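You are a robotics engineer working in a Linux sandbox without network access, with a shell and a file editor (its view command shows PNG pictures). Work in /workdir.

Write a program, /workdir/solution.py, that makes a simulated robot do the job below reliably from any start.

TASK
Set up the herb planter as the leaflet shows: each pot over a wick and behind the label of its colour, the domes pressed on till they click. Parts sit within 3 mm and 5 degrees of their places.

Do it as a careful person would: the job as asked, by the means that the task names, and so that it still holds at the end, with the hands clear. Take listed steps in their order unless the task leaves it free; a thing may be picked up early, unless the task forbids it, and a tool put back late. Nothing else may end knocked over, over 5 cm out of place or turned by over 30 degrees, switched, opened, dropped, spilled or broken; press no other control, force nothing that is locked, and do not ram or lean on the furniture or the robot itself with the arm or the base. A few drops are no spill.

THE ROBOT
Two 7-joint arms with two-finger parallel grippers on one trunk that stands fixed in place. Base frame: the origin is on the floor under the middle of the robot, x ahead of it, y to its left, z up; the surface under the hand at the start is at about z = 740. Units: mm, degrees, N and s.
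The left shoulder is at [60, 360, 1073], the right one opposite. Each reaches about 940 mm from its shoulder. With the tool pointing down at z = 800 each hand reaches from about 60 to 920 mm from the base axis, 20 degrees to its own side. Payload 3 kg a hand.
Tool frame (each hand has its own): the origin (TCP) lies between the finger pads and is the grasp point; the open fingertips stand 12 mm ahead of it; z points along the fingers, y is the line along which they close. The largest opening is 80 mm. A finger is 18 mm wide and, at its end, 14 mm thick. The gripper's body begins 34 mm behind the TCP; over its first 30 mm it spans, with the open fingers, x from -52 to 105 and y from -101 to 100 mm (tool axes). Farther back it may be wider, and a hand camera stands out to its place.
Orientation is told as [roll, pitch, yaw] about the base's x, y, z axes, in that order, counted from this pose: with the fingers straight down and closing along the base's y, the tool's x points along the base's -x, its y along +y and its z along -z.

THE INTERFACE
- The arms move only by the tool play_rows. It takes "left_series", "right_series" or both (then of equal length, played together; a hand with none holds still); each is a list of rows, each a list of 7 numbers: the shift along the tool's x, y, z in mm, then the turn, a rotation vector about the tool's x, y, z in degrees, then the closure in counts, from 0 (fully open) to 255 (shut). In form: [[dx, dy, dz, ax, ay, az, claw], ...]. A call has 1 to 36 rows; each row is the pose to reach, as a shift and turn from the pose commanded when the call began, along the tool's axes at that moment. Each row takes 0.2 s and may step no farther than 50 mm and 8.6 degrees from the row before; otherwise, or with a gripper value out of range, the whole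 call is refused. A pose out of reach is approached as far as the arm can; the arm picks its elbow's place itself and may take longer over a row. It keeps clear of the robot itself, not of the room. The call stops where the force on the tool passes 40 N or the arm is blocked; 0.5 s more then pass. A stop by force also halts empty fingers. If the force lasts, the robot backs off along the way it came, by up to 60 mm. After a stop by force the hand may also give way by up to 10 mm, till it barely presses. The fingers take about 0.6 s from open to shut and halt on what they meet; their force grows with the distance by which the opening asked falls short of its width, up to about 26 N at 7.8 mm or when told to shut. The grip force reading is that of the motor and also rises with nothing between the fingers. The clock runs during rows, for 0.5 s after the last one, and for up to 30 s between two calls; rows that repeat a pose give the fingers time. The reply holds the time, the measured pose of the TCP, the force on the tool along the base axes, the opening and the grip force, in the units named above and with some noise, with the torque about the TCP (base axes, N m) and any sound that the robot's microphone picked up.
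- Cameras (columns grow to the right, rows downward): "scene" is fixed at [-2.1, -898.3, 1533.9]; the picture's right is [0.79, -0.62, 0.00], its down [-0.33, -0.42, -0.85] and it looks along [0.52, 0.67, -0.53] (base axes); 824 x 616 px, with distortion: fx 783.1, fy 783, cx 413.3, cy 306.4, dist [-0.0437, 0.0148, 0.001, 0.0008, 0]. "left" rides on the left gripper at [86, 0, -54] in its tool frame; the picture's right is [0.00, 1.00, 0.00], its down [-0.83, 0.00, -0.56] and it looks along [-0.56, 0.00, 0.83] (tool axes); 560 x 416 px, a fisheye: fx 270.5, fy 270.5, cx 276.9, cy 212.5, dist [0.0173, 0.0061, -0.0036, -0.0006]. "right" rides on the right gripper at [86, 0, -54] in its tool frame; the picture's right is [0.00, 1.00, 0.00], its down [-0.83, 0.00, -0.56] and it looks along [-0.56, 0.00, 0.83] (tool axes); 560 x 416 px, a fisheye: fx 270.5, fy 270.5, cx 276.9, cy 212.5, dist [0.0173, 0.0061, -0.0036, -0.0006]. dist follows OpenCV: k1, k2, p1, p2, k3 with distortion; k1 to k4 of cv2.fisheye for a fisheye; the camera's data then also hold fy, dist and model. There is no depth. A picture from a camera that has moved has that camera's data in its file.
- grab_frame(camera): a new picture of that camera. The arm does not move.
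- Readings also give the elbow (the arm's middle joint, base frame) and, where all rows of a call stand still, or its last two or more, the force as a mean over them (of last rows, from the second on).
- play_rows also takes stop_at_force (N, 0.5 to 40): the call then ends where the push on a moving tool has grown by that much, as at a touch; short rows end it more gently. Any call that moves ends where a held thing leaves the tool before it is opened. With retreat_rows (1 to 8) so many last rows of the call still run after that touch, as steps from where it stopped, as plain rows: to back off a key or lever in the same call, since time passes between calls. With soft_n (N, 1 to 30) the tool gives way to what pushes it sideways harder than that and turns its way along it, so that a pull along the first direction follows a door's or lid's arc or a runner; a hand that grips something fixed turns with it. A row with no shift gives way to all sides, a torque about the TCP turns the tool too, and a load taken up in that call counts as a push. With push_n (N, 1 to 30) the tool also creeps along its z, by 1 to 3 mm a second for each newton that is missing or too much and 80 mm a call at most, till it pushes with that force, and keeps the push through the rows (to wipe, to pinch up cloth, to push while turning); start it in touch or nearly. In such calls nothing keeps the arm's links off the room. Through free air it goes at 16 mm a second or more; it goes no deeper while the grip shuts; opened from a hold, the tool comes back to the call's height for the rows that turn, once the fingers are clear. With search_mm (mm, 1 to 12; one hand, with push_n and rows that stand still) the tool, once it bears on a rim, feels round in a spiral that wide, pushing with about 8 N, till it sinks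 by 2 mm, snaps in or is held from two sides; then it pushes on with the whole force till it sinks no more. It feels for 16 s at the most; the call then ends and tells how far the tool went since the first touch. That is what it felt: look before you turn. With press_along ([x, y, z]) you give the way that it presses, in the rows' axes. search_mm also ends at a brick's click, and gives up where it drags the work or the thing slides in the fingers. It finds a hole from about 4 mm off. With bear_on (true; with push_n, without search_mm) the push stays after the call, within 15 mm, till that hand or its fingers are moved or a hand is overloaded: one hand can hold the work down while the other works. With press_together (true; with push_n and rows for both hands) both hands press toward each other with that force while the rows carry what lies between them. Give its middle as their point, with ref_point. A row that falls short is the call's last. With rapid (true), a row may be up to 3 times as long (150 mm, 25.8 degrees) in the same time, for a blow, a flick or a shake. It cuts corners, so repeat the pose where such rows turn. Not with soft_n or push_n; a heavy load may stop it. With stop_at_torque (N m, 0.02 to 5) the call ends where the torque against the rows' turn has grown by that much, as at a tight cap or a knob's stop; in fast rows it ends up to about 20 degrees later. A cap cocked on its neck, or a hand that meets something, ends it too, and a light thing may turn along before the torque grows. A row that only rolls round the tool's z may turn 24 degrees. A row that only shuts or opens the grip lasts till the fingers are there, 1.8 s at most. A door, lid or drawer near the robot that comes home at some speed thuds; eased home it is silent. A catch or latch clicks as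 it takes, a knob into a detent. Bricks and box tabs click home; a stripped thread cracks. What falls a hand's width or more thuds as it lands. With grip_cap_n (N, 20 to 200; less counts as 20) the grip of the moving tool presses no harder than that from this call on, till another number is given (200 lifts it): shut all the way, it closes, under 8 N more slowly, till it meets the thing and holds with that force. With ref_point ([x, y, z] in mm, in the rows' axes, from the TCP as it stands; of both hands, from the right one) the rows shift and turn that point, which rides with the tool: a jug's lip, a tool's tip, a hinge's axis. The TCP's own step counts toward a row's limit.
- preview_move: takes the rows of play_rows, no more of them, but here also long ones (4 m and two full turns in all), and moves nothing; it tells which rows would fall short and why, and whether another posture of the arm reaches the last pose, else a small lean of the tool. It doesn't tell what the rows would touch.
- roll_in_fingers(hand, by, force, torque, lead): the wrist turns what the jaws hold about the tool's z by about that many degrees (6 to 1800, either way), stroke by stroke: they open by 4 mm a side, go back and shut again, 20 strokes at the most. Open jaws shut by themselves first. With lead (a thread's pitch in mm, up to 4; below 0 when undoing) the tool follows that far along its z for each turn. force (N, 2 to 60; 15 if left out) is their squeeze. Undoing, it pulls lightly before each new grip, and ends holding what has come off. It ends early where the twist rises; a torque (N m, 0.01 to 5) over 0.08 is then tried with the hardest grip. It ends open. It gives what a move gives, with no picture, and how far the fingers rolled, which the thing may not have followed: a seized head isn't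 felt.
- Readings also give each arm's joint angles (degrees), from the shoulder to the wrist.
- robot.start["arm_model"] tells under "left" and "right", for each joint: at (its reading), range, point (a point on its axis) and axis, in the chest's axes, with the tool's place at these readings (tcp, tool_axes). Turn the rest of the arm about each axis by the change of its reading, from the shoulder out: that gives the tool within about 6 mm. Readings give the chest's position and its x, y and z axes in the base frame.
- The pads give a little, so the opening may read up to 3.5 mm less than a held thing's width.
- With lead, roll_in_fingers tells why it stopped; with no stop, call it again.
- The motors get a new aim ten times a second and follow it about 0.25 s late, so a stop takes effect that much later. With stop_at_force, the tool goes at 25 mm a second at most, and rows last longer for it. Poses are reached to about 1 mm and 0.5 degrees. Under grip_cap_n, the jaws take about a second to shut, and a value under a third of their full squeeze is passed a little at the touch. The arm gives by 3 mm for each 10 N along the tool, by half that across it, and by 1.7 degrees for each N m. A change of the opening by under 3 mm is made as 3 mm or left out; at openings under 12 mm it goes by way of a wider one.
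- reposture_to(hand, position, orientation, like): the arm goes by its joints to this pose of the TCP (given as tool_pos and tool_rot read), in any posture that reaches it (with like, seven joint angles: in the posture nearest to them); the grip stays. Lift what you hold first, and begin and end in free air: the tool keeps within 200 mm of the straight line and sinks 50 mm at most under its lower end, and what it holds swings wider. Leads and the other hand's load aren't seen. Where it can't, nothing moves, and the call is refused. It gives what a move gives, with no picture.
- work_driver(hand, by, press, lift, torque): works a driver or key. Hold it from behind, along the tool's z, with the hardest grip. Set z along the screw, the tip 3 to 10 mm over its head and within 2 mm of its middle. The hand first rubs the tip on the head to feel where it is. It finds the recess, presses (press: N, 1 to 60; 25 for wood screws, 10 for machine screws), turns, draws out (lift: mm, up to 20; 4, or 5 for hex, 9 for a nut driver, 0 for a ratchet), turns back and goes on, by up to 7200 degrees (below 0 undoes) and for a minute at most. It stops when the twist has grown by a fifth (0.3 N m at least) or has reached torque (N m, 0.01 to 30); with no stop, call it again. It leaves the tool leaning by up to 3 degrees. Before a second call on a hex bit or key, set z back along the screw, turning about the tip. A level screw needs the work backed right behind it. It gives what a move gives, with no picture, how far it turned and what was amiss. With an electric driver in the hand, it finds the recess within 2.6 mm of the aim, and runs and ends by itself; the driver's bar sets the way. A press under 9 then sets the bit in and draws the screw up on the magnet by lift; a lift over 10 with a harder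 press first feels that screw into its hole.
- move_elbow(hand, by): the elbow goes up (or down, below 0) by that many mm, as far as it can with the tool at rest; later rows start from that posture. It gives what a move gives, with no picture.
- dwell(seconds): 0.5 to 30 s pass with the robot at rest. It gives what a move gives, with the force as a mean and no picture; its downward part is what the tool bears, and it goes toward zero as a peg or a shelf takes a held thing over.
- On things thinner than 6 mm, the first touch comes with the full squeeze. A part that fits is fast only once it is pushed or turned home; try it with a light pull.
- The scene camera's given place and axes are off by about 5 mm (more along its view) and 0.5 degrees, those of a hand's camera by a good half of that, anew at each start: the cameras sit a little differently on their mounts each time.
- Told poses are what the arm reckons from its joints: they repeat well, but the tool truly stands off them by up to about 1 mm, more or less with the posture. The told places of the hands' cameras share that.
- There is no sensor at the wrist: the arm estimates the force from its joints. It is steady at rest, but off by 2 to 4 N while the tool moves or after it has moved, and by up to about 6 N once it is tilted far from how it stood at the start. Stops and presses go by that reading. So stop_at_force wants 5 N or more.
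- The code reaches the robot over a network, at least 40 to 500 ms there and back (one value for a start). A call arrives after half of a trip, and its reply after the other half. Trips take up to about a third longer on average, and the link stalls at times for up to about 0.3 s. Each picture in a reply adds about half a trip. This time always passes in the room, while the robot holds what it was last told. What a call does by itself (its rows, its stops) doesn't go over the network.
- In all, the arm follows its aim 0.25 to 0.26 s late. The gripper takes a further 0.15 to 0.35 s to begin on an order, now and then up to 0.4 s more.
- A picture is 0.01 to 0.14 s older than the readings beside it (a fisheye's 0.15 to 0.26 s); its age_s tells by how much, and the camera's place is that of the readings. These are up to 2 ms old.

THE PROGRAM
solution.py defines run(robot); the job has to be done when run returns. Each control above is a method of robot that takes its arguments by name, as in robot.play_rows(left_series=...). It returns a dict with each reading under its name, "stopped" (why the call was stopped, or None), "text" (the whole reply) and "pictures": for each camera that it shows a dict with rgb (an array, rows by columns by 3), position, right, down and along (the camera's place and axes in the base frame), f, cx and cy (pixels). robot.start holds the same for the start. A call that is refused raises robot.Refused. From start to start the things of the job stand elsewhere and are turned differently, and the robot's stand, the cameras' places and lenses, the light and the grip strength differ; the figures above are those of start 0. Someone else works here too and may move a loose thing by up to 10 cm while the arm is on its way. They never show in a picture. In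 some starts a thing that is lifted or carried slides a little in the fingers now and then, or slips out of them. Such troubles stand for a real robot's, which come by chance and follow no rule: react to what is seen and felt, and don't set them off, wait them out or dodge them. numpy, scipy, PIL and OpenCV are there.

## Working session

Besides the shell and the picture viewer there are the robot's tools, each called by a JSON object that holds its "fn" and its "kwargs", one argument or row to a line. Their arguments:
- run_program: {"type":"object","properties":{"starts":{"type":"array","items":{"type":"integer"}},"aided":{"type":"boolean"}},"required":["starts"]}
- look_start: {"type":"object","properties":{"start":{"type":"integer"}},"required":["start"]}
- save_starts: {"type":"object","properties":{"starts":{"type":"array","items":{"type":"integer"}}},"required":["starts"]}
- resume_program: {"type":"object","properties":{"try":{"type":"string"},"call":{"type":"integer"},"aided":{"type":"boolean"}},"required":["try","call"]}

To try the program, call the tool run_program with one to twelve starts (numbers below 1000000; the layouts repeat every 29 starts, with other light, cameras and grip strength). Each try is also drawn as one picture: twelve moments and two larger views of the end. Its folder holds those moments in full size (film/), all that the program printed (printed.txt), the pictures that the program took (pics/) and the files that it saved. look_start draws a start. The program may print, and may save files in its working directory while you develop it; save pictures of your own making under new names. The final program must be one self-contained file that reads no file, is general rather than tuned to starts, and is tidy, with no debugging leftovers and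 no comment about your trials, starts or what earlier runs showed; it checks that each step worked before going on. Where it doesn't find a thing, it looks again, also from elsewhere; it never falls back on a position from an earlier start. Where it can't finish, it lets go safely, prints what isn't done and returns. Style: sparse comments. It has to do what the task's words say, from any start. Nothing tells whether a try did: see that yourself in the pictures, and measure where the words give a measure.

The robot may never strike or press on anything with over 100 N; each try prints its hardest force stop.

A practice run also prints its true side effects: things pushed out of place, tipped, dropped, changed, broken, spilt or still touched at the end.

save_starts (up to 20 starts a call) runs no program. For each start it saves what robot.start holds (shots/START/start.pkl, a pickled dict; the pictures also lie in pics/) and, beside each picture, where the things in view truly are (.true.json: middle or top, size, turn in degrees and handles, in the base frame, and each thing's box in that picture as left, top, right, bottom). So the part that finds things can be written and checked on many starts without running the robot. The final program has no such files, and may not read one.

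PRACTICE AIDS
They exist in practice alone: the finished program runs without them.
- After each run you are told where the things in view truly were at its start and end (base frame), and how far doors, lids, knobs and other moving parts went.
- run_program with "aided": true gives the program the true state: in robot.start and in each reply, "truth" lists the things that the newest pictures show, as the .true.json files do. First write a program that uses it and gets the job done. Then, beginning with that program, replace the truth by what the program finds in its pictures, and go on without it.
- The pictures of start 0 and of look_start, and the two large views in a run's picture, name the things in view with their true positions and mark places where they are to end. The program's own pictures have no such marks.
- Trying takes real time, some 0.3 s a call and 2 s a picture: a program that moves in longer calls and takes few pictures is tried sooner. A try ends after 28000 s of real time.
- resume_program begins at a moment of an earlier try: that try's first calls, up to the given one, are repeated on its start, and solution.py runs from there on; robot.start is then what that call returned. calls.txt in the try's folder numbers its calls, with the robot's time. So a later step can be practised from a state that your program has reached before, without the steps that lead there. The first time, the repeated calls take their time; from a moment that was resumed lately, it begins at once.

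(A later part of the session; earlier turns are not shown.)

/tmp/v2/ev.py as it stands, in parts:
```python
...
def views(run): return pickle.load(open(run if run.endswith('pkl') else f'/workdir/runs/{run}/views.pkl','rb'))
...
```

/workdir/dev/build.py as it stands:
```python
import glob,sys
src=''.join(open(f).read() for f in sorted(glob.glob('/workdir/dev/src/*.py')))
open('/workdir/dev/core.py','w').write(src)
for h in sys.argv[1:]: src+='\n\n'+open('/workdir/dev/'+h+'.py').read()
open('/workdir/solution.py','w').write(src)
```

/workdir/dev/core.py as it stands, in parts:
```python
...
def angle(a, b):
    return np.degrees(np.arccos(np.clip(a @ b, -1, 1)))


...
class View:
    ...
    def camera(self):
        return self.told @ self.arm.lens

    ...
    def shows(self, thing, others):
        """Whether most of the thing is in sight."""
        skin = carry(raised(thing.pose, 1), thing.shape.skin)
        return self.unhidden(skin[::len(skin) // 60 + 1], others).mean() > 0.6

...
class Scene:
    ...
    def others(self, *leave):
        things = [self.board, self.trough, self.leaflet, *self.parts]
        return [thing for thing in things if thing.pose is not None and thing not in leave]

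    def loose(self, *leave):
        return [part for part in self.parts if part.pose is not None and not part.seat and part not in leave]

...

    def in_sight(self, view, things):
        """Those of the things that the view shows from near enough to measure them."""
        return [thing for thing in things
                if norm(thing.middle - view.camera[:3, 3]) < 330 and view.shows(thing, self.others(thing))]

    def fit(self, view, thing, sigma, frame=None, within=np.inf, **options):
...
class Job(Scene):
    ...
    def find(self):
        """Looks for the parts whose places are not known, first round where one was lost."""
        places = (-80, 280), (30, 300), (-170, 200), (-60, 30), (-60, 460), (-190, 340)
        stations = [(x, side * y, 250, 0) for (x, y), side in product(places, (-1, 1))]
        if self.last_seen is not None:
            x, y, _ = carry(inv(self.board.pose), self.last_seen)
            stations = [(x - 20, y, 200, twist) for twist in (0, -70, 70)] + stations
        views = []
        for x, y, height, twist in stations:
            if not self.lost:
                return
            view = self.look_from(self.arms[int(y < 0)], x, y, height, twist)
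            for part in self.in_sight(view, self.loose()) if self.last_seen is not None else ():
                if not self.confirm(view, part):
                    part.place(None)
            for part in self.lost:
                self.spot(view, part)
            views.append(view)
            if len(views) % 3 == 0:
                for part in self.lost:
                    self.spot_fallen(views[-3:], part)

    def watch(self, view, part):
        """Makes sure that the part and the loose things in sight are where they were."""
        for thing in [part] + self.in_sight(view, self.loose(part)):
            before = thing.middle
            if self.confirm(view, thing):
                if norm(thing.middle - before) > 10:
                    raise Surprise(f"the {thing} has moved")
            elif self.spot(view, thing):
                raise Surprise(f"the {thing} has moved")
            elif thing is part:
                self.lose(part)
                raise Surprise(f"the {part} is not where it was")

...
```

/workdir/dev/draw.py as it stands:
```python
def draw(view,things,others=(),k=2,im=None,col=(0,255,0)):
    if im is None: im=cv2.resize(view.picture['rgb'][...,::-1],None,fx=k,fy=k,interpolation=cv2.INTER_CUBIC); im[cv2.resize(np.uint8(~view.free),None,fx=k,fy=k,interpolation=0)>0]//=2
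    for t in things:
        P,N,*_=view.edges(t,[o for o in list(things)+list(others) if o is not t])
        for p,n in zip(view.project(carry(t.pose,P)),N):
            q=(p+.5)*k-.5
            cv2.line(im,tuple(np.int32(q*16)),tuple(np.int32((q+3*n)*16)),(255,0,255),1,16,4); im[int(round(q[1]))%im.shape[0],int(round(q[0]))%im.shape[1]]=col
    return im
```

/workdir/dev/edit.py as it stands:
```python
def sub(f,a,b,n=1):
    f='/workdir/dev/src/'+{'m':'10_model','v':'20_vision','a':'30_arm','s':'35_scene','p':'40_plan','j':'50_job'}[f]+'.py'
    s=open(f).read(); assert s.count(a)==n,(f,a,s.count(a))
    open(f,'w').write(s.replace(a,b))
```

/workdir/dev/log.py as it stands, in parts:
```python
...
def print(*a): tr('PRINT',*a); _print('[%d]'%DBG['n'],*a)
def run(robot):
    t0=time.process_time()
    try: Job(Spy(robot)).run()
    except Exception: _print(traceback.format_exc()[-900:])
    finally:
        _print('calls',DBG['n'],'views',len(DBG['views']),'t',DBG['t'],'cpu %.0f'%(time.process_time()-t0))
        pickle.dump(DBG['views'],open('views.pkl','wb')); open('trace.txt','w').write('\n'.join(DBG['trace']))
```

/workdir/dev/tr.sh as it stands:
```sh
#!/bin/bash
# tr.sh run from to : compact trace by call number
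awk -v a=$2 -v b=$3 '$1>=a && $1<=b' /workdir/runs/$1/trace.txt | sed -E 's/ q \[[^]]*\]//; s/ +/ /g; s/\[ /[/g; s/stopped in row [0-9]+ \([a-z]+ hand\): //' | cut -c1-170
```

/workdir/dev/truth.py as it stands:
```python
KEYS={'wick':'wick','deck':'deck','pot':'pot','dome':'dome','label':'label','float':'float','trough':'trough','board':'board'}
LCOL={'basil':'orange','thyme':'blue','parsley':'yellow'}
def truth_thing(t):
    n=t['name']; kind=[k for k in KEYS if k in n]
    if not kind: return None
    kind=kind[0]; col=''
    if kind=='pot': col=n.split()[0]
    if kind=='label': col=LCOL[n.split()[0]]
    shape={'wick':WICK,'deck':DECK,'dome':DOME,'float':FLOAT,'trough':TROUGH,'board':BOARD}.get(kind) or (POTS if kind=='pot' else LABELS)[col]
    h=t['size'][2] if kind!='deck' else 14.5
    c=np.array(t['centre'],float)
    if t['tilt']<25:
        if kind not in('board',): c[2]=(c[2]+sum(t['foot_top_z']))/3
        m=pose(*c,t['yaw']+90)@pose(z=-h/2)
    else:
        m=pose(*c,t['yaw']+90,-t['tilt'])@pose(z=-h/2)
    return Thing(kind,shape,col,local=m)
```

```bash
cd /workdir/dev; cat > e26.py <<'E'
from ev import *
A=[]
for run in sorted(glob.glob('/workdir/runs/01[2345]_*/views.pkl')):
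    for i,v in enumerate(views(run)):
        cam=np.array(v['pic']['position']); al=np.array(v['pic']['along'])
        for k,f in enumerate(v['fits']):
            if f[0]=='confirm' and not f[3] and f[4] and f[8] is not None:
                d=f[7][:3,3]-cam; D=norm(d)
                A.append((D,np.degrees(np.arcsin(-d[2]/D)),angle(d/D,al),norm(f[8]),f[5],k==0 and v['tag']=='pick<pick',f[7][2,2]>.99,f[1]=='deck'))
                if norm(f[8])>4.5 and D<330: print(run.split('/')[-2],i,f[1],'d %.0f elev %.0f off %.0f err %.1f sc %.2f'%A[-1][:5],A[-1][5:7])
A=np.array(A,float)
for lo,hi in ((0,160),(160,200),(200,250),(250,330),(330,450),(450,900)):
    for e0,e1 in ((0,25),(25,40),(40,90)):
        a=A[(A[:,0]>=lo)&(A[:,0]<hi)&(A[:,1]>=e0)&(A[:,1]<e1)]
        if len(a): print((lo,hi),(e0,e1),len(a),'med %.1f p90 %.1f max %.1f'%(np.median(a[:,3]),np.percentile(a[:,3],90),a[:,3].max()))
E
python3 e26.py
```

```text
012_start31 15 deck d 327 elev 26 off 55 err 10.3 sc 0.79 (False, np.True_)
015_start47 37 wick d 261 elev 32 off 49 err 12.1 sc 0.76 (False, np.False_)
015_start47 57 float d 299 elev 33 off 36 err 4.9 sc 0.67 (False, np.True_)
015_start47 70 float d 293 elev 34 off 40 err 5.2 sc 0.75 (False, np.True_)
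015_start47 71 float d 280 elev 30 off 43 err 5.0 sc 0.71 (False, np.True_)
(0, 160) (25, 40) 1 med 2.4 p90 2.4 max 2.4
(0, 160) (40, 90) 107 med 1.0 p90 1.7 max 2.8
(160, 200) (0, 25) 2 med 0.8 p90 1.0 max 1.0
(160, 200) (25, 40) 4 med 1.1 p90 1.9 max 2.1
(160, 200) (40, 90) 240 med 0.8 p90 1.6 max 3.0
(200, 250) (25, 40) 16 med 1.3 p90 1.7 max 2.1
(200, 250) (40, 90) 48 med 1.0 p90 2.1 max 4.5
(250, 330) (0, 25) 27 med 1.5 p90 2.9 max 3.7
(250, 330) (25, 40) 49 med 0.8 p90 4.1 max 12.1
(250, 330) (40, 90) 24 med 1.3 p90 2.9 max 3.6
(330, 450) (0, 25) 7 med 1.8 p90 5.7 max 7.6
(330, 450) (25, 40) 1 med 5.9 p90 5.9 max 5.9
(330, 450) (40, 90) 4 med 1.6 p90 2.6 max 2.7
(450, 900) (0, 25) 21 med 3.8 p90 8.6 max 92.7
```

```bash
cd /workdir/dev; cat > p3.py <<'E'
from edit import sub
sub('s',"""    def in_sight(self, view, things):
        \"\"\"Those of the things that the view shows from near enough to measure them.\"\"\"
        return [thing for thing in things
                if norm(thing.middle - view.camera[:3, 3]) < 330 and view.shows(thing, self.others(thing))]
""","""    def in_sight(self, view, things, within):
        return [thing for thing in things
                if norm(thing.middle - view.camera[:3, 3]) < within and view.shows(thing, self.others(thing))]
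""")
sub('j',"self.in_sight(view, self.loose())","self.in_sight(view, self.loose(), 330)")
sub('j',"self.in_sight(view, self.loose(part))","self.in_sight(view, self.loose(part), 250)")
E
python3 p3.py; python3 build.py; export OMP_NUM_THREADS=1 OPENBLAS_NUM_THREADS=1; (timeout 570 python3 tplan.py $(seq 0 2 28) > a.txt 2>&1 &  timeout 570 python3 tplan.py $(seq 1 2 27) > b.txt 2>&1; wait); sort -n a.txt b.txt | cut -c1-230
```

```text
0 12s 
1 17s 
2 22s dome r c6 z59 -0/-0 via [-165.0, 34.0, 0.0, 0.0, -0.0]; float r c26 z66.5 29/-55
3 20s 
4 21s 
5 23s 
6 24s float r c16 z37 -4/-4 via [-206.0, 34.0, 6.0, 0.0, -84.0]; float r c23 z66.5 -24/60
7 22s 
8 18s 
9 22s 
10 23s deck l c23 z18 -10/-10; dome r c6 z59 -0/-0 via [-165.0, -68.0, 0.0, 0.0, -0.0]; float r c3 z66.5 -0/-0 via [-60.0, -320.0, 0.0, 0.0, -0.0]
11 25s 
12 18s 
13 21s deck r c20 z18 15/15; dome r c6 z59 -0/-0 via [-165.0, 0.0, 0.0, 0.0, -0.0]
14 24s 
15 17s 
16 21s 
17 25s 
18 23s 
19 25s float r c15 z66.5 1/1 via [-206.0, 34.0, 6.0, 0.0, -84.0]; float r c23 z66.5 -24/60
20 18s 
21 17s 
22 23s 
23 20s 
24 19s 
25 22s float r c22 z66.5 -29/55
26 22s 
27 23s 
28 20s float r c21 z66.5 -29/55
```

```bash
cd /workdir/dev; cat truth.py; sed -i "s/    if not r: _print('\[%d\] press failed'.*/    DBG['pf']=DBG.get('pf','')+(arm.load.kind[0].upper() if r else '-')/" log.py; sed -i "s/_print('calls',DBG\['n'\]/_print(DBG.get('pf'),'calls',DBG['n']/" log.py; python3 build.py truth log
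```

```text
KEYS={'wick':'wick','deck':'deck','pot':'pot','dome':'dome','label':'label','float':'float','trough':'trough','board':'board'}
LCOL={'basil':'orange','thyme':'blue','parsley':'yellow'}
def truth_thing(t):
    n=t['name']; kind=[k for k in KEYS if k in n]
    if not kind: return None
    kind=kind[0]; col=''
    if kind=='pot': col=n.split()[0]
    if kind=='label': col=LCOL[n.split()[0]]
    shape={'wick':WICK,'deck':DECK,'dome':DOME,'float':FLOAT,'trough':TROUGH,'board':BOARD}.get(kind) or (POTS if kind=='pot' else LABELS)[col]
    h=t['size'][2] if kind!='deck' else 14.5
    c=np.array(t['centre'],float)
    if t['tilt']<25:
        if kind not in('board',): c[2]=(c[2]+sum(t['foot_top_z']))/3
        m=pose(*c,t['yaw']+90)@pose(z=-h/2)
    else:
        m=pose(*c,t['yaw']+90,-t['tilt'])@pose(z=-h/2)
    return Thing(kind,shape,col,local=m)
```

{"fn": "run_program", "kwargs": {
  "starts": [60,151,48,68],
  "aided": true
}}

```text
start 60: the program ran to its end; ended at 1296 s after 632 calls; force stops 0; side effects: none; picture: runs/016_start60/film.png
truly, at the start (base frame, mm): wick stick middle [825.0, 160.0, 778.0], turned -90.0 degrees; wick stick middle [825.0, 222.0, 778.0], turned -90.0 degrees; wick stick middle [825.0, 284.0, 778.0], turned -90.0 degrees; oak deck middle [640.0, -45.0, 758.0], turned -90.0 degrees; orange herb pot middle [680.0, 275.0, 794.0], turned -90.0 degrees; blue herb pot middle [730.0, 175.0, 794.0], turned -90.0 degrees; yellow herb pot middle [630.0, 180.0, 794.0], turned -90.0 degrees; basil label middle [825.0, -317.0, 777.0], turned -90.0 degrees; thyme label middle [825.0, -389.0, 777.0], turned -90.0 degrees; parsley label middle [825.0, -245.0, 777.0], turned -90.0 degrees; level float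 middle [601.0, -489.0, 750.0], turned 46.0 degrees; clear dome middle [617.0, -275.0, 780.0], turned -141.0 degrees; clear dome middle [730.0, -265.0, 780.0], turned -90.0 degrees; clear dome middle [645.0, -375.0, 780.0], turned 41.0 degrees; planter trough middle [790.0, -45.0, 781.0], turned -90.0 degrees; herb planter board middle [720.0, -45.0, 758.0], turned -90.0 degrees
truly, at the end (base frame, mm): oak deck middle [795.0, -44.0, 811.0], turned -90.0 degrees; orange herb pot middle [810.0, 52.0, 820.0], turned -107.0 degrees; blue herb pot middle [809.0, -24.0, 820.0], turned -100.0 degrees; yellow herb pot middle [809.0, -99.0, 820.0], turned -110.0 degrees; basil label middle [757.0, 51.0, 820.0], turned -90.0 degrees; thyme label middle [756.0, -24.0, 820.0], turned -90.0 degrees; parsley label middle [757.0, -99.0, 820.0], turned -90.0 degrees; level float middle [809.0, -161.0, 810.0], turned -132.0 degrees; clear dome middle [810.0, 52.0, 865.0], turned -111.0 degrees; clear dome middle [809.0, -24.0, 865.0], turned -70.0 degrees; clear dome middle [809.0, -99.0, 865.0], turned 60.0 degrees
[26] FOUND float [-189. -444.   -1.] tilt 84 err [ 0.  -0.4 -0.1]
[93] Trying again: the right hand did not get there (stopped in row 3 (right hand): the held thing left the tool; the commanded pose is now the measured one)
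[107] Trying again: the deck slipped out of the fingers
[223] Trying again: the dome has moved
[243] MOVE dome r z 59 leans -0/0 to [-165.   34.    0.    0.   -0.]
[347] Trying again: the orange label does not go home
[405] Trying again: the orange label does not go home
[470] Trying again: the orange label does not go home
[534] MOVE float r z 66.5 leans -29/55 to float
[602] Trying again: the float does not go home
[602] MOVE float r z 66.5 leans -44/40 to float
[632] The planter is set up.
WWWDPP-PDDDD-------L-------L-------LL-LL-------FF calls 632 views 168 t 1295.6 cpu 88

start 151: the program ran to its end; ended at 613 s after 323 calls; force stops 0; side effects: none; picture: runs/016_start151/film.png
truly, at the start (base frame, mm): wick stick middle [675.0, 160.0, 778.0], turned -90.0 degrees; wick stick middle [675.0, 222.0, 778.0], turned -90.0 degrees; wick stick middle [675.0, 284.0, 778.0], turned -90.0 degrees; oak deck middle [443.0, -74.0, 758.0], turned -94.0 degrees; orange herb pot middle [530.0, 275.0, 794.0], turned -90.0 degrees; blue herb pot middle [580.0, 175.0, 794.0], turned -90.0 degrees; yellow herb pot middle [480.0, 180.0, 794.0], turned -90.0 degrees; basil label middle [675.0, -317.0, 777.0], turned -90.0 degrees; thyme label middle [675.0, -389.0, 777.0], turned -90.0 degrees; parsley label middle [675.0, -245.0, 777.0], turned -90.0 degrees; level float middle [762.0, -263.0, 750.0], turned -96.0 degrees; clear dome middle [480.0, -265.0, 780.0], turned -90.0 degrees; clear dome middle [580.0, -265.0, 780.0], turned -90.0 degrees; clear dome middle [480.0, -365.0, 780.0], turned -90.0 degrees; planter trough middle [640.0, -45.0, 781.0], turned -90.0 degrees; herb planter board middle [570.0, -45.0, 758.0], turned -90.0 degrees
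truly, at the end (base frame, mm): oak deck middle [640.0, -45.0, 811.0], turned -90.0 degrees; orange herb pot middle [655.0, 49.0, 820.0], turned -111.0 degrees; blue herb pot middle [654.0, -26.0, 820.0], turned -109.0 degrees; yellow herb pot middle [654.0, -101.0, 820.0], turned -110.0 degrees; basil label middle [602.0, 50.0, 820.0], turned -90.0 degrees; thyme label middle [602.0, -25.0, 820.0], turned -90.0 degrees; parsley label middle [601.0, -100.0, 820.0], turned -90.0 degrees; level float middle [655.0, -161.0, 810.0], turned -40.0 degrees; clear dome middle [655.0, 49.0, 865.0], turned -71.0 degrees; clear dome middle [654.0, -101.0, 865.0], turned -80.0 degrees; clear dome middle [654.0, -26.0, 865.0], turned -60.0 degrees
[26] FOUND float [ 122. -218.   -1.] tilt 84 err [ 1.5  0.4 -0.1]
[270] MOVE float r z 37 leans 1/1 to [-206.   34.    6.   -0.  -84.]
[290] MOVE float r z 66.5 leans -24/60 to float
[323] The planter is set up.
WWWDPPPDDDLLLF-F calls 323 views 100 t 612.6 cpu 64

start 48: the program ran to its end; ended at 625 s after 359 calls; force stops 0; side effects: none; picture: runs/016_start48/film.png
truly, at the start (base frame, mm): wick stick middle [675.0, 160.0, 778.0], turned -90.0 degrees; wick stick middle [675.0, 222.0, 778.0], turned -90.0 degrees; wick stick middle [675.0, 284.0, 778.0], turned -90.0 degrees; oak deck middle [490.0, -45.0, 758.0], turned -90.0 degrees; orange herb pot middle [530.0, 275.0, 794.0], turned -90.0 degrees; blue herb pot middle [580.0, 175.0, 794.0], turned -90.0 degrees; yellow herb pot middle [480.0, 180.0, 794.0], turned -90.0 degrees; basil label middle [675.0, -317.0, 777.0], turned -90.0 degrees; thyme label middle [675.0, -389.0, 777.0], turned -90.0 degrees; parsley label middle [675.0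, -245.0, 777.0], turned -90.0 degrees; level float middle [761.0, -335.0, 750.0], turned -83.0 degrees; clear dome middle [500.0, -262.0, 780.0], turned 127.0 degrees; clear dome middle [580.0, -265.0, 780.0], turned -90.0 degrees; clear dome middle [503.0, -382.0, 780.0], turned 157.0 degrees; planter trough middle [640.0, -45.0, 781.0], turned -90.0 degrees; herb planter board middle [570.0, -45.0, 758.0], turned -90.0 degrees
truly, at the end (base frame, mm): oak deck middle [638.0, -43.0, 811.0], turned -90.0 degrees; orange herb pot middle [652.0, 51.0, 820.0], turned -107.0 degrees; blue herb pot middle [652.0, -24.0, 820.0], turned -101.0 degrees; yellow herb pot middle [654.0, -98.0, 820.0], turned -110.0 degrees; basil label middle [600.0, 52.0, 820.0], turned -90.0 degrees; thyme label middle [600.0, -23.0, 820.0], turned -90.0 degrees; parsley label middle [600.0, -99.0, 820.0], turned -89.0 degrees; level float middle [653.0, -159.0, 810.0], turned 5.0 degrees; clear dome middle [652.0, 51.0, 865.0], turned 150.0 degrees; clear dome middle [652.0, -24.0, 865.0], turned -70.0 degrees; clear dome middle [654.0, -98.0, 865.0], turned -173.0 degrees
[26] FOUND float [ 122. -290.   -1.] tilt 84 err [-0.2 -0.3 -0.1]
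[288] Trying again: the yellow label slipped out of the fingers
[310] MOVE float r z 37 leans -4/-4 to [-206.   34.    6.    0.  -84.]
[331] MOVE float r z 66.5 leans -24/60 to float
[359] The planter is set up.
WWWDPPPDDD--L---LLFF calls 359 views 107 t 625.2 cpu 54

start 68: the program ran to its end; ended at 572 s after 323 calls; force stops 0; side effects: none; picture: runs/016_start68/film.png
truly, at the start (base frame, mm): wick stick middle [825.0, 260.0, 778.0], turned -90.0 degrees; wick stick middle [825.0, 322.0, 778.0], turned -90.0 degrees; wick stick middle [825.0, 384.0, 778.0], turned -90.0 degrees; oak deck middle [602.0, 43.0, 758.0], turned 83.0 degrees; orange herb pot middle [680.0, 375.0, 794.0], turned -90.0 degrees; blue herb pot middle [730.0, 275.0, 794.0], turned -90.0 degrees; yellow herb pot middle [630.0, 280.0, 794.0], turned -90.0 degrees; basil label middle [825.0, -217.0, 777.0], turned -90.0 degrees; thyme label middle [825.0, -289.0, 777.0], turned -90.0 degrees; parsley label middle [825.0, -145.0, 777.0], turned -90.0 degrees; level float middle [785.0, -292.0, 792.0], turned 38.0 degrees; clear dome middle [640.0, -174.0, 780.0], turned -68.0 degrees; clear dome middle [748.0, -178.0, 780.0], turned 87.0 degrees; clear dome middle [615.0, -281.0, 780.0], turned -172.0 degrees; herb planter board middle [720.0, 55.0, 758.0], turned -90.0 degrees; planter trough middle [790.0, 55.0, 781.0], turned -90.0 degrees
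truly, at the end (base frame, mm): oak deck middle [788.0, 55.0, 811.0], turned -90.0 degrees; orange herb pot middle [802.0, 150.0, 820.0], turned -110.0 degrees; blue herb pot middle [802.0, 76.0, 820.0], turned -109.0 degrees; yellow herb pot middle [803.0, 0.0, 820.0], turned -109.0 degrees; basil label middle [750.0, 151.0, 820.0], turned -90.0 degrees; thyme label middle [750.0, 75.0, 820.0], turned -89.0 degrees; parsley label middle [750.0, 0.0, 820.0], turned -89.0 degrees; level float middle [804.0, -60.0, 810.0], turned 59.0 degrees; clear dome middle [802.0, 150.0, 865.0], turned -39.0 degrees; clear dome middle [803.0, 0.0, 865.0], turned 98.0 degrees; clear dome middle [802.0, 76.0, 865.0], turned -142.0 degrees
[202] MOVE dome r z 59 leans 0/0 to [-165.  -68.    0.   -0.   -0.]
[205] Trying again: the dome has moved
[261] Trying again: no label can be brought to its place
[263] MOVE float r z 66.5 leans -0/0 to [ -60. -320.    0.    0.   -0.]
[323] The planter is set up.
W-WWDPPPDDDLLFLF calls 323 views 99 t 572.0 cpu 50
```

```bash
cd /workdir; dev/tr.sh 016_start60 296 330 | grep -v "confirm dome" | cut -c1-160
```

```text
296 646 r put 4 [754.9 51.9 864.3 0.6 19.7 -0.6] miss [-0.1 -0.5 -0.1] gap 35.4 F [-0.1 0. -0.3] OK 
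297 648 r press 12 [754.9 51.9 832.3 0.6 19.7 -0.6] miss [0.3 0.8 28.7] gap 35.4 F [0.5 -0.2 -0.3] STOP the force on the tool changed 
298 649 r press 2 [754.9 51.9 861. 0.6 19.7 -0.6] miss [-0.2 -0.7 -0.2] gap 35.4 F [0.9 0.4 -0.9] OK 
298 649 PRESS orange label label of the orange row False short 24.5
299 650 r put 3 [754.9 51.9 875.3 0.6 19.7 -0.6] miss [0.1 -0.8 -0.3] gap 35.4 F [0.1 1.1 -2. ] OK 
300 650 LOOK 91 inspect_load<put right
300 650 check_hold orange label None 0.67 moved [-0. 0. -0.] at [754.7 50.3 833.9 0.2 -0.1 -0.4] err [-0.3 0.4 0.9] 
301 653 r put 3 [753.4 51.9 864.3 0.6 19.7 -0.6] miss [-0.6 -0.8 -0.5] gap 35.4 F [0.2 -0.1 0.3] OK 
302 656 r press 12 [753.4 51.9 832.3 0.6 19.7 -0.6] miss [0.4 -0.2 6.6] gap 35.4 F [0.1 0.6 0. ] STOP the force on the tool change 
303 658 r press 5 [753.4 51.9 828.3 0.6 19.7 -0.6] miss [0.9 -0.1 10.6] gap 35.4 F [0.7 0.9 -0.5] STOP the force on the tool changed 
304 660 r press 7 [753.4 51.9 823. 0.6 19.7 -0.6] miss [1.4 0.6 15.7] gap 35.4 F [-0.2 -0.2 1.4] STOP the force on the tool changed 
305 662 r press 2 [753.4 51.9 838.7 0.6 19.7 -0.6] miss [0.5 0. 0.2] gap 35.4 F [1.3 1.9 1.9] OK 
305 662 PRESS orange label label of the orange row False short 2.6
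306 664 r put 5 [754.9 51.9 875.3 0.6 19.7 -0.6] miss [0.2 0.4 0.4] gap 35.4 F [0.4 0.1 -2.2] OK 
307 664 LOOK 92 inspect_load<put right
307 664 check_hold orange label None 0.71 moved [-0.4 0.1 -0.4] at [754.5 51.4 834.2 -0.1 -0.2 -0.4] err [-0.4 0.6 0.9] 
308 666 r put 3 [756.6 51.9 864.8 0.8 20. -0.7] miss [0.1 0.1 -1. ] gap 35.4 F [0.7 -0.8 0.1] OK 
309 668 r press 12 [756.6 51.9 832.8 0.8 20. -0.7] miss [1. 1. 27.9] gap 35.4 F [0.1 -0.7 0.6] STOP the force on the tool changed 
310 670 r press 2 [756.6 51.9 860.7 0.8 20. -0.7] miss [-1. -1. 0.2] gap 35.4 F [-0.3 -0.4 0.3] OK 
310 670 PRESS orange label label of the orange row False short 24.1
311 671 r put 3 [755.1 51.9 875.8 0.8 20. -0.7] miss [-0.8 -1.1 -0.2] gap 35.4 F [0.7 0.3 -1.8] OK 
312 671 LOOK 93 inspect_load<put right
312 671 check_hold orange label None 0.68 moved [0.3 0.1 0.5] at [754.2 50.1 834.6 0. 0.2 -0.5] err [0.2 0.2 0.6] 
313 674 r put 3 [754.8 53.3 864.3 0.8 19.8 -0.7] miss [-0.4 -0.3 0. ] gap 35.4 F [-0.2 0.1 0.3] OK 
314 677 r press 12 [754.8 53.3 832.3 0.8 19.8 -0.7] miss [-0.2 -0.5 6.6] gap 35.4 F [0. -0.6 1.9] STOP the force on the tool change 
315 679 r press 5 [754.8 53.3 828.3 0.8 19.8 -0.7] miss [0.1 -0.4 10.5] gap 35.4 F [-0.2 -0.3 1.7] STOP the force on the tool changed 
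316 681 r press 7 [754.8 53.3 822.9 0.8 19.8 -0.7] miss [1.5 0.5 15.9] gap 35.4 F [-0.7 -0.2 2.2] STOP the force on the tool changed 
317 682 r press 2 [754.8 53.3 838.8 0.8 19.8 -0.7] miss [0.8 0.3 -0.3] gap 35.4 F [1.2 -0.2 0.3] OK 
317 682 PRESS orange label label of the orange row False short 2.2
318 684 r put 5 [754.8 51.8 875.3 0.8 19.8 -0.7] miss [0.5 0.3 -0.7] gap 35.4 F [-0.1 -0.5 -0.8] OK 
319 684 LOOK 94 inspect_load<put right
319 684 check_hold orange label None 0.67 moved [-0. -0. -0.] at [755.2 51.3 833.6 0.1 0.1 -0.6] err [0.1 0.5 0.6] 
320 687 r put 3 [754.8 50.3 864.3 0.8 19.8 -0.7] miss [0.1 -0.8 -0.6] gap 35.4 F [0.8 0.6 0.3] OK 
321 690 r press 12 [754.8 50.3 832.3 0.8 19.8 -0.7] miss [0.1 0.2 6.5] gap 35.4 F [-0.1 0.4 0.1] STOP the force on the tool change 
322 692 r press 5 [754.8 50.3 828.3 0.8 19.8 -0.7] miss [1.2 1.2 10.4] gap 35.4 F [-0.6 0.5 0.2] STOP the force on the tool changed 
323 695 r press 7 [754.8 50.3 822.9 0.8 19.8 -0.7] miss [1.7 1.5 15.7] gap 35.4 F [-2.8 0. 2.3] STOP the force on the tool changed 
324 696 r press 2 [754.8 50.3 838.6 0.8 19.8 -0.7] miss [0.3 0.4 0. ] gap 35.4 F [0.9 3.3 2.7] OK 
324 696 PRESS orange label label of the orange row False short 2.3
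325 698 r put 5 [754.8 51.8 875.3 0.8 19.8 -0.7] miss [0.1 -0.4 -0.2] gap 35.4 F [-0.1 1.3 -2. ] OK 
326 698 LOOK 95 inspect_load<put right
326 698 check_hold orange label None 0.65 moved [0. -0. 0.] at [754.9 50.6 834.1 0.2 0.3 -0.6] err [-0.2 0.8 1.1] 
327 700 r put 3 [751.8 51.7 864.3 0.8 19.8 -0.7] miss [0.4 -0.2 -0.5] gap 35.4 F [0.3 0.6 -0.2] OK 
328 702 r press 12 [751.8 51.7 832.3 0.8 19.8 -0.7] miss [-0.4 0.5 28.3] gap 35.4 F [-0.3 1. 0.3] STOP the force on the tool changed 
329 704 r press 2 [751.8 51.7 860.6 0.8 19.8 -0.7] miss [-0. -0.1 0.1] gap 35.4 F [-0.7 1.2 -1. ] OK 
329 704 PRESS orange label label of the orange row False short 24.4
330 705 r put 3 [754.8 51.8 875.3 0.8 19.8 -0.7] miss [-0.1 -0.3 0. ] gap 35.4 F [0.3 -0.2 -1.6] OK 
```

```bash
cd /workdir/dev; cat > e27.py <<'E'
import pickle,sys,numpy as np
for run in sys.argv[1:]:
    V=pickle.load(open(f'/workdir/runs/{run}/views.pkl','rb')); last=None; out=[]
    for i,v in enumerate(V):
        for t in v['truth'] or []:
            if 'trough' in t['name']:
                c=np.array(t['centre'][:2]+[t['yaw']])
                if last is not None and (c!=last).any(): out.append((v['n'],(c-last).astype(int).tolist()))
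                last=c
    print(run,out)
E
python3 e27.py 016_start60 016_start151 016_start48 016_start68; grep -h PRESS ../runs/016_start60/trace.txt | awk '{printf "%s:%s%s ",$1,$4,$NF}'; echo;  grep -h PRESS ../runs/016_start48/trace.txt | awk '{printf "%s:%s%s ",$1,$4,$NF}'
```

```text
016_start60 [(44, [0, -1, 0]), (61, [1, 0, 0]), (78, [-1, 1, 0]), (131, [0, -1, 0]), (190, [1, 0, 0]), (283, [1, 0, 0]), (307, [0, 1, 0]), (319, [1, 1, 0]), (442, [1, 1, -1]), (449, [0, -1, 1]), (570, [0, 1, 0])]
016_start151 [(44, [0, -1, 0]), (199, [0, 1, 0]), (236, [1, 0, 0]), (270, [-1, -1, 0])]
016_start48 [(280, [-1, 1, 0])]
016_start68 [(62, [-1, 0, 0])]
41:wick0.8 58:wick0.4 75:wick0.6 128:deck-1.2 147:yellow1.2 167:blue1.6 188:orange2.4 194:orange2.2 215:dome-0.8 240:dome-2.2 259:dome-0.7 280:dome0.9 298:orange24.5 305:orange2.6 310:orange24.1 317:orange2.2 324:orange2.3 329:orange24.4 334:orange24.2 344:orange0.3 363:orange25.5 368:orange25.4 373:orange25.4 378:orange25.4 383:orange25.6 388:orange25.6 393:orange25.4 402:orange0.4 421:orange24.5 428:orange2.4 433:orange24.2 440:orange2.3 447:orange2.7 452:orange24.6 457:orange24.6 467:orange-0.5 490:orange2.1 508:blue23.6 514:blue2.2 531:yellow1.1 551:float47.6 556:float47.7 561:float47.6 568:float47.2 575:float47.0 582:float47.1 589:float46.8 599:float1.5 622:float-0.5 
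41:wick0.7 58:wick0.3 75:wick0.1 97:deck-0.1 117:yellow-0.2 136:blue0.1 155:orange-0.5 176:dome-3.0 196:dome-3.3 216:dome-1.6 233:orange20.9 238:orange20.6 243:orange-1.4 260:blue21.3 265:blue21.2 272:blue3.4 277:blue-0.7 307:yellow0.2 328:float0.0 347:float-0.1 
```

```bash
cd /workdir; dev/tr.sh 016_start60 120 200 | grep -E "deck|press|check_hold" | cut -c1-165 | awk 'NR%1==0' | head -48; dev/tr.sh 016_start60 286 295 | cut -c1-165
```

```text
121 276 check_hold deck None 0.93 moved [0. 1.3 0.1] at [640.1 -43.5 816.1 -0.2 0.1 -0.3] err [-1. 0.5 -1. ] 
123 280 check_hold deck None 0.72 moved [-0. -0. 0.] at [789. -43.7 846.2 -0.1 0.2 -0. ] err [-2. 2.3 -1.2] 
125 283 check_hold deck None 0.88 moved [0. -0. -0.] at [788.8 -43.7 828.1 0.4 0.2 -0. ] err [-2.3 2.3 -1.3] 
127 288 r press 7 [804.5 -62.9 818.2 -179.8 -9.8 -0.1] miss [0.1 0.4 2.8] gap 21.9 F [-0.7 -0.3 3.7] OK 
128 289 r press 2 [804.5 -62.9 821. -179.8 -9.8 -0.1] miss [0.1 0.4 0. ] gap 21.9 F [0.2 -0.1 0. ] OK 
128 289 PRESS deck deck True short -1.2
131 293 confirm deck True 0.79 moved [0.7 -0.7 -0.8] at [789.7 -44.8 803.3 0.3 0.2 -0.4] err [-1.3 1.2 -0.8] deck
140 313 check_hold yellow pot None 0.77 moved [-0.6 -0.2 0.2] at [629. 180.1 817. -0. -0.1 -0.2] err [-1. 0.3 -0. ] 
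142 318 check_hold yellow pot None 0.69 moved [-0.5 -0.1 -0.1] at [804.6 -100.3 867.7 -19.7 0.7 -0.1] err [-0.9 0.9 0.3] 
142 318 sight_seat deck None 0.91 moved [1. -0.5 0. ] at [790.7 -45.4 803.3 0.3 0.2 -0.4] err [-0.3 0.7 -0.8] deck
144 321 check_hold yellow pot None 0.66 moved [0.4 -0.2 0.6] at [806.2 -100.7 835.9 -19.7 0.4 -0.4] err [0. 0.7 0.6] 
144 321 sight_seat deck None 0.89 moved [0.5 0.1 0. ] at [791.2 -45.3 803.3 0.3 0.2 -0.4] err [0.2 0.7 -0.8] deck
146 328 r press 19 [806.4 -100.2 831.3 20.4 10.5 -0.3] miss [0.3 0.5 5.2] gap 56.7 F [0.8 -0.5 0.3] STOP the force on the tool change 
147 330 r press 2 [806.4 -100.2 836.5 20.4 10.5 -0.3] miss [0.3 0.5 0. ] gap 56.7 F [0.6 -0.7 0.2] OK 
160 355 check_hold blue pot None 0.81 moved [-0.7 1.1 0.2] at [730.1 176.8 816.9 -0.1 -0.2 0.2] err [0.3 0.6 -0.1] 
162 359 check_hold blue pot None 0.81 moved [0.2 0.1 0.6] at [806.9 -25.4 874.4 -9.5 0.1 -0.4] err [-0.1 0.9 0. ] 
162 359 sight_seat deck None 0.89 moved [0.8 -0.6 0. ] at [792. -45.9 803.3 0.2 0.2 -0.4] err [0.9 0.2 -0.8] deck
164 363 check_hold blue pot None 0.80 moved [-0.3 0. -0.5] at [807. -25.4 835.2 -9.4 0.2 -0.3] err [-0. 0.9 0.5] 
164 363 sight_seat deck None 0.68 moved [0. -0.4 0. ] at [792. -46.3 803.3 0.2 0.2 -0.4] err [1. -0.2 -0.8] deck
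166 370 l press 19 [807.3 -27.1 831.4 -39.7 15.9 -0.2] miss [-0.1 -0.6 5.6] gap 56.7 F [0.9 -0.3 -0.5] STOP the force on the tool changed 
167 372 l press 2 [807.3 -27.1 837. -39.7 15.9 -0.2] miss [-0.1 -0.6 0. ] gap 56.7 F [1. -0.2 -0.5] OK 
179 393 check_hold orange pot None 0.82 moved [0.1 0.8 0.5] at [680.2 276.1 817.6 -0.1 -0.1 0.2] err [0.3 1. 0.6] 
181 397 check_hold orange pot None 0.81 moved [-0.8 0.6 -3.1] at [806. 48.9 870. -19.6 -0.7 0.2] err [0.4 0.5 -0. ] 
181 397 sight_seat deck None 0.81 moved [0.3 0.2 0. ] at [792.3 -46.1 803.3 0.2 0.2 -0.4] err [1.3 -0. -0.8] deck
183 401 check_hold orange pot None 0.83 moved [0.1 -0.4 0.7] at [807.4 48.9 834.8 -19.6 0.7 -0.5] err [0. 0.4 0.4] 
183 401 sight_seat deck None 0.69 moved [0.2 -0.4 0. ] at [792.5 -46.5 803.3 0.2 0.2 -0.4] err [1.5 -0.4 -0.8] deck
185 408 l press 19 [806.5 48.7 832.4 -49.8 16.7 0. ] miss [-0.1 0.1 6.5] gap 56.4 F [0. 2.2 0.7] STOP the force on the tool changed 
186 410 l press 5 [806.5 48.7 828.4 -49.8 16.7 0. ] miss [0.1 -0.1 10.2] gap 56.4 F [0.2 1.7 -0.9] STOP the force on the tool changed 
187 412 l press 7 [806.5 48.7 823.1 -49.8 16.7 0. ] miss [1.1 -0.4 15.4] gap 56.4 F [0.4 1.7 1.1] STOP the force on the tool changed 
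188 414 l press 2 [806.5 48.7 838.5 -49.8 16.7 0. ] miss [0.4 -0.2 0.3] gap 56.4 F [1. 1. -0.3] OK 
190 416 check_hold orange pot None 0.81 moved [-0.5 0.7 0.1] at [807.3 48.9 833.9 -19.7 -0.5 0. ] err [-0.3 0.8 0.6] 
192 423 l press 19 [805.4 49.9 832.3 -49.8 17.6 0. ] miss [0. -0.6 6.5] gap 56.4 F [-0.5 0.6 2.2] STOP the force on the tool changed 
193 425 l press 5 [805.4 49.9 828.3 -49.8 17.6 0. ] miss [0.8 0.1 10. ] gap 56.4 F [-2.7 0.1 15.7] OK 
194 427 l press 2 [805.4 49.9 838.3 -49.8 17.6 0. ] miss [-0.2 0.2 0.2] gap 56.4 F [-0.2 0.9 -0.2] OK 
286 622 LOOK 87 pick<pick right
286 622 confirm orange label True 0.85 moved [-0.1 -0. 0. ] at [825. -317.3 754.1 0.1 0.1 0. ] err [-0.1 -0.3 0.1] label
287 626 r pick 6 [825. -317.3 815.1 0.1 20. -0. ] miss [-0.3 0.3 0.1] gap 49.8 F [0. 0. 0.7] OK 
288 628 r pick 6 [825. -317.3 795.1 0.1 20. -0. ] miss [0.2 -0. 0.6] gap 49.8 F [0.2 -0.8 0.7] OK 
289 630 r pick 3 [825. -317.3 795.1 0.1 20. -0. ] miss [0.2 -0.1 0.6] gap 35.4 F [0.1 -0.7 0.8] OK 
290 633 r pick 11 [825. -317.3 861.1 0.1 20. -0. ] miss [0.2 -0.1 0.6] gap 35.4 F [0.8 -0.5 -1.1] OK 
291 633 LOOK 88 inspect_load<pick right
291 633 check_hold orange label None 0.64 moved [0.8 -0.3 -0.6] at [825.8 -317.7 819.5 0.2 1. -0.1] err [0.4 0.4 -0.5] 
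292 639 r travel 22 [754.1 48.8 919.6 0.2 19.3 -0.3] miss [0.3 0.3 0.9] gap 35.4 F [0.7 0.8 0. ] OK 
293 639 LOOK 89 inspect_load<put right
293 639 check_hold orange label None 0.60 moved [0. -0. 0.] at [754.5 48.7 878.3 0.1 0.3 -0.2] err [0.4 0.8 -0.7] 
293 639 sight_seat deck None 0.83 moved [-0.1 2.1 -0. ] at [792.4 -44.4 803.3 0.2 0.2 -0.4] err [1.4 1.7 -0.8] deck
294 643 r put 6 [754. 51. 876.5 0.2 19.3 -0.3] miss [0.6 0. 0.2] gap 35.4 F [0.1 0. 0.2] OK 
295 643 LOOK 90 inspect_load<put right
295 643 check_hold orange label None 0.68 moved [-0.4 -0.2 1.2] at [754.3 50.5 835.6 -0.1 -0.1 0. ] err [-0.7 0.4 0.6] 
295 643 sight_seat deck None 0.78 moved [0.7 0.6 -0. ] at [793.1 -43.8 803.3 0.2 0.2 -0.4] err [2.1 2.3 -0.8] deck
```

```bash
cd /workdir; dev/tr.sh 016_start48 224 245 | cut -c1-165; dev/tr.sh 016_start60 540 570 | cut -c1-165
```

```text
224 396 r pick 3 [674.2 -316.9 794.9 -0. 20. -0. ] miss [-0.5 0.5 -0.2] gap 35.2 F [1.6 0.4 0.9] OK 
225 399 r pick 11 [674.2 -316.9 860.9 -0. 20. -0. ] miss [-0.2 0.6 0.1] gap 35.2 F [-2. 2.8 2.9] OK 
226 399 LOOK 70 inspect_load<pick right
226 399 check_hold orange label None 0.63 moved [0.6 0.3 -0.6] at [675.1 -316. 819.6 0.1 0. -0. ] err [0.1 -0. -0.4] 
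227 405 r travel 22 [600.6 51.3 922.2 -0.3 20.3 0.1] miss [0.7 0.2 -0.5] gap 35.2 F [0.5 -0.5 0.8] OK 
228 405 LOOK 71 inspect_load<put right
228 405 check_hold orange label None 0.68 moved [0.3 0.2 0.4] at [602.8 52.1 880.7 -0.3 -0.1 0.4] err [0.8 -0.1 -0.3] 
228 405 sight_seat deck None 0.92 moved [-1.3 -1.4 -0. ] at [637.9 -45. 804.4 -0.3 0.1 0.2] err [-2.1 -0. 0.3] deck
229 408 r put 6 [598.7 49.8 877.5 -0.1 20.6 -0.1] miss [-0.2 0.4 0. ] gap 35.2 F [-1.6 1.5 3.6] OK 
230 408 LOOK 72 inspect_load<put right
230 408 check_hold orange label None 0.65 moved [-0. -0. -0.] at [600. 50.8 836.5 -0.3 -0.1 0.4] err [0. 0.6 -0.5] 
230 408 sight_seat deck None 0.93 moved [-0.3 -0.3 -0. ] at [637.7 -45.3 804.4 -0.3 0.1 0.2] err [-2.4 -0.3 0.3] deck
231 410 r put 3 [598.4 49.4 866.5 -0.1 20.6 -0.1] miss [0.2 0.7 0. ] gap 35.2 F [0.2 1.6 3.1] OK 
232 411 r press 12 [598.4 49.4 834.5 -0.1 20.6 -0.1] miss [0.1 0.5 25. ] gap 35.5 F [0.3 0.3 3.5] STOP the force on the tool changed 
233 412 r press 2 [598.4 49.4 859.5 -0.1 20.6 -0.1] miss [-0. -0.3 -0.1] gap 35.2 F [0.2 0. 3. ] OK 
233 412 PRESS orange label label of the orange row False short 20.9
234 414 r put 3 [598.4 49.4 877.5 -0.1 20.6 -0.1] miss [-0.1 0.3 -0.2] gap 35.2 F [-0.9 -0.9 0. ] OK 
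235 414 LOOK 73 inspect_load<put right
235 414 check_hold orange label None 0.62 moved [-0. -0.8 -0.4] at [600.1 49.2 835.9 -0.4 -0.1 0.1] err [1.1 -0.8 -0.8] 
236 415 r put 3 [596.6 50.3 866.9 0.1 21.1 -0.2] miss [-0.3 -0.4 0.4] gap 35.2 F [-0.7 -0.6 0.9] OK 
237 417 r press 12 [596.6 50.3 834.9 0.1 21.1 -0.2] miss [0.2 -0.7 24.6] gap 35.5 F [-0.9 -0.1 1.2] STOP the force on the tool changed 
238 418 r press 2 [596.6 50.3 859.5 0.1 21.1 -0.2] miss [-0.4 0.2 0. ] gap 35.5 F [-0.5 -0.9 0.2] OK 
238 418 PRESS orange label label of the orange row False short 20.6
239 420 r put 3 [598.1 50.3 877.9 0.1 21.1 -0.2] miss [0.1 0.4 0.1] gap 35.2 F [-0.3 -0.5 -0.2] OK 
240 420 LOOK 74 inspect_load<put right
240 420 check_hold orange label None 0.64 moved [0. 0. 0.] at [600.5 50.2 836.6 0.1 0.6 0. ] err [1.2 -0.8 -1.1] 
241 421 r put 3 [599.6 50.3 866.9 0.1 21.1 -0.2] miss [-0.3 0.1 -0.3] gap 35.2 F [0.4 -0.2 1.2] OK 
242 424 r press 12 [599.6 50.3 834.9 0.1 21.1 -0.2] miss [0.2 0.6 2.6] gap 35.2 F [1.4 1.2 5.9] OK 
243 425 r press 2 [599.6 50.3 837.5 0.1 21.1 -0.2] miss [-0. 0.1 0. ] gap 35.2 F [0.9 1.3 1.4] OK 
243 425 PRESS orange label label of the orange row True short -1.4
244 427 r let_go 3 [599.6 50.3 837.5 0.1 21.1 -0.2] miss [-0. 0.1 0. ] gap 44.2 F [0.3 1.3 0.8] OK 
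245 429 r let_go 8 [599.6 50.3 914.9 0.1 21.1 -0.2] miss [-0.6 0.4 -0.4] gap 44.2 F [-0.6 -1.6 0.2] OK 
540 1108 r pick 6 [604.6 -514.9 754.5 -79.8 -29. 0. ] miss [-0.4 0.4 -0.3] gap 32.4 F [0.5 0.9 -0.1] OK 
541 1110 r pick 3 [604.6 -514.9 754.5 -79.8 -29. 0. ] miss [-0.4 0.4 -0.2] gap 20.7 F [0.6 0.9 -0.1] OK 
542 1113 r pick 11 [604.6 -514.9 823. -79.8 -29. 0. ] miss [0.1 0.4 0. ] gap 20.7 F [-0.2 -0.4 -1.7] OK 
543 1113 LOOK 147 inspect_load<pick right
543 1113 check_hold float None 0.57 moved [-0.1 0.4 0.7] at [592.8 -450. 815.1 -75. -84.2 4.9] err [-0. -1.2 1.2] 
545 1122 r travel 28 [808.7 -159.9 992. 60.5 55.3 -1.3] miss [0.3 0.6 -0.8] gap 20.7 F [-1.6 -0.1 -1.5] OK 
546 1122 LOOK 148 inspect_load<put right
546 1122 check_hold float None 0.61 moved [-1.2 -0.4 0.2] at [809.3 -159.5 925.4 60. -0.2 -0.4] err [-1.9 -1.2 -2.6] 
546 1122 sight_seat deck None 0.00 moved [0. 0. 0.] at [795.1 -43.2 803.3 -0.1 0.2 -0.4] err [1.1 -0.2 -0.8] deck
547 1127 r put 10 [809.7 -159.3 901.8 60.5 55.2 -1.7] miss [0.4 -0.7 -0.8] gap 20.7 F [0.6 1.1 1. ] OK 
548 1127 LOOK 149 inspect_load<put right
548 1127 check_hold float None 0.65 moved [0.5 2.5 1. ] at [810.9 -157.8 836.2 60.8 1. 0. ] err [-2.4 0.6 -2.8] 
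548 1127 sight_seat deck None 0.40 moved [2.4 -2.7 0. ] at [797.4 -45.9 803.3 -0.1 0.2 -0.4] err [3.4 -2.9 -0.7] deck
549 1130 r put 4 [811.8 -162.9 889.9 60.4 54. -2.5] miss [-0.1 -1.2 -0.6] gap 20.7 F [0.2 -0.1 -1. ] OK 
550 1132 r press 21 [811.8 -162.9 829.9 60.4 54. -2.5] miss [0.3 -0.4 51.6] gap 20.7 F [-1.1 -0.3 0.9] STOP the force on the tool changed 
551 1133 r press 2 [811.8 -162.9 881.5 60.4 54. -2.5] miss [-0.1 -0.6 0. ] gap 20.7 F [-0.5 -0.5 0.7] OK 
551 1133 PRESS float float False short 47.6
552 1135 r put 3 [811.8 -162.9 900.9 60.4 54. -2.5] miss [-0.6 0.1 -0.4] gap 20.7 F [-1.9 0.8 -2.1] OK 
553 1135 LOOK 150 inspect_load<put right
553 1135 check_hold float None 0.72 moved [0.4 -0.3 0. ] at [812.2 -162.2 835.7 59.9 -0.2 -0.3] err [-1.9 0. -2.3] 
554 1137 r put 3 [810.5 -164. 889.9 60.4 54. -2.7] miss [0.1 -0.5 0.1] gap 20.7 F [-0.8 0.4 0.7] OK 
555 1139 r press 22 [810.5 -164. 829.9 60.4 54. -2.7] miss [0.1 -0.6 51.6] gap 20.7 F [-0.2 0.4 0.6] STOP the force on the tool changed 
556 1141 r press 2 [810.5 -164. 881.5 60.4 54. -2.7] miss [0.1 0.1 0.1] gap 20.7 F [-0.1 -0.2 0.2] OK 
556 1141 PRESS float float False short 47.7
557 1142 r put 3 [811.2 -162.6 900.9 60.4 54. -2.7] miss [-0.4 0.7 -0.5] gap 20.7 F [0. -0.5 -1.8] OK 
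558 1142 LOOK 151 inspect_load<put right
558 1142 check_hold float None 0.74 moved [-0. 0. -0.] at [811.8 -161.3 835.6 59.8 -0.2 -0.3] err [-1.3 -0.1 -2.4] 
559 1145 r put 3 [812. -161.3 889.9 60.4 54. -2.7] miss [0.3 -0.3 0.6] gap 20.7 F [-0.8 -0.2 -1.1] OK 
560 1147 r press 22 [812. -161.3 829.9 60.4 54. -2.7] miss [0.3 -0.6 51.7] gap 20.7 F [-0.5 -0.4 -0.1] STOP the force on the tool changed 
561 1148 r press 2 [812. -161.3 881.6 60.4 54. -2.7] miss [0.4 0.3 -0.1] gap 20.7 F [-0.5 -0.8 -0.8] OK 
561 1148 PRESS float float False short 47.6
562 1150 r put 3 [811.2 -162.6 900.9 60.4 54. -2.7] miss [-0. 0.7 -0.6] gap 20.7 F [-0.7 0.4 -1.5] OK 
563 1150 LOOK 152 inspect_load<put right
563 1150 check_hold float None 0.70 moved [-0.3 0.4 -0.3] at [811.8 -161. 835.1 59.9 -0.9 -0.2] err [-2. 0.6 -2.5] 
564 1152 r put 3 [809.8 -162.8 890.2 60.4 54.6 -2.9] miss [-0.4 0.6 0.2] gap 20.7 F [0.2 0.1 0.5] OK 
565 1154 r press 22 [809.8 -162.8 830.2 60.4 54.6 -2.9] miss [0.5 -0.2 50.9] gap 20.7 F [-0.3 0.7 -0.3] STOP the force on the tool changed 
566 1156 r press 20 [809.8 -162.8 826.2 60.4 54.6 -2.9] miss [0.4 -0.2 54.9] gap 20.7 F [-0.1 0.8 -0.5] STOP the force on the tool changed 
567 1158 r press 22 [809.8 -162.8 820.9 60.4 54.6 -2.9] miss [0.5 -0.5 60.1] gap 20.7 F [0. 0.5 2.1] STOP the force on the tool changed 
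568 1159 r press 2 [809.8 -162.8 881. 60.4 54.6 -2.9] miss [-0.1 -0.5 0.4] gap 20.7 F [0.6 0.7 2.4] OK 
568 1159 PRESS float float False short 47.2
569 1161 r put 4 [811.1 -163.6 901.2 60.4 54.6 -2.9] miss [-0.7 0.2 -0.3] gap 20.7 F [-0.6 0.1 -1.6] OK 
570 1161 LOOK 153 inspect_load<put right
570 1161 check_hold float None 0.72 moved [-0. 0. 0.] at [811.2 -162. 835.8 59.9 -0.4 -0.1] err [-1.7 0.3 -2.2] 
```

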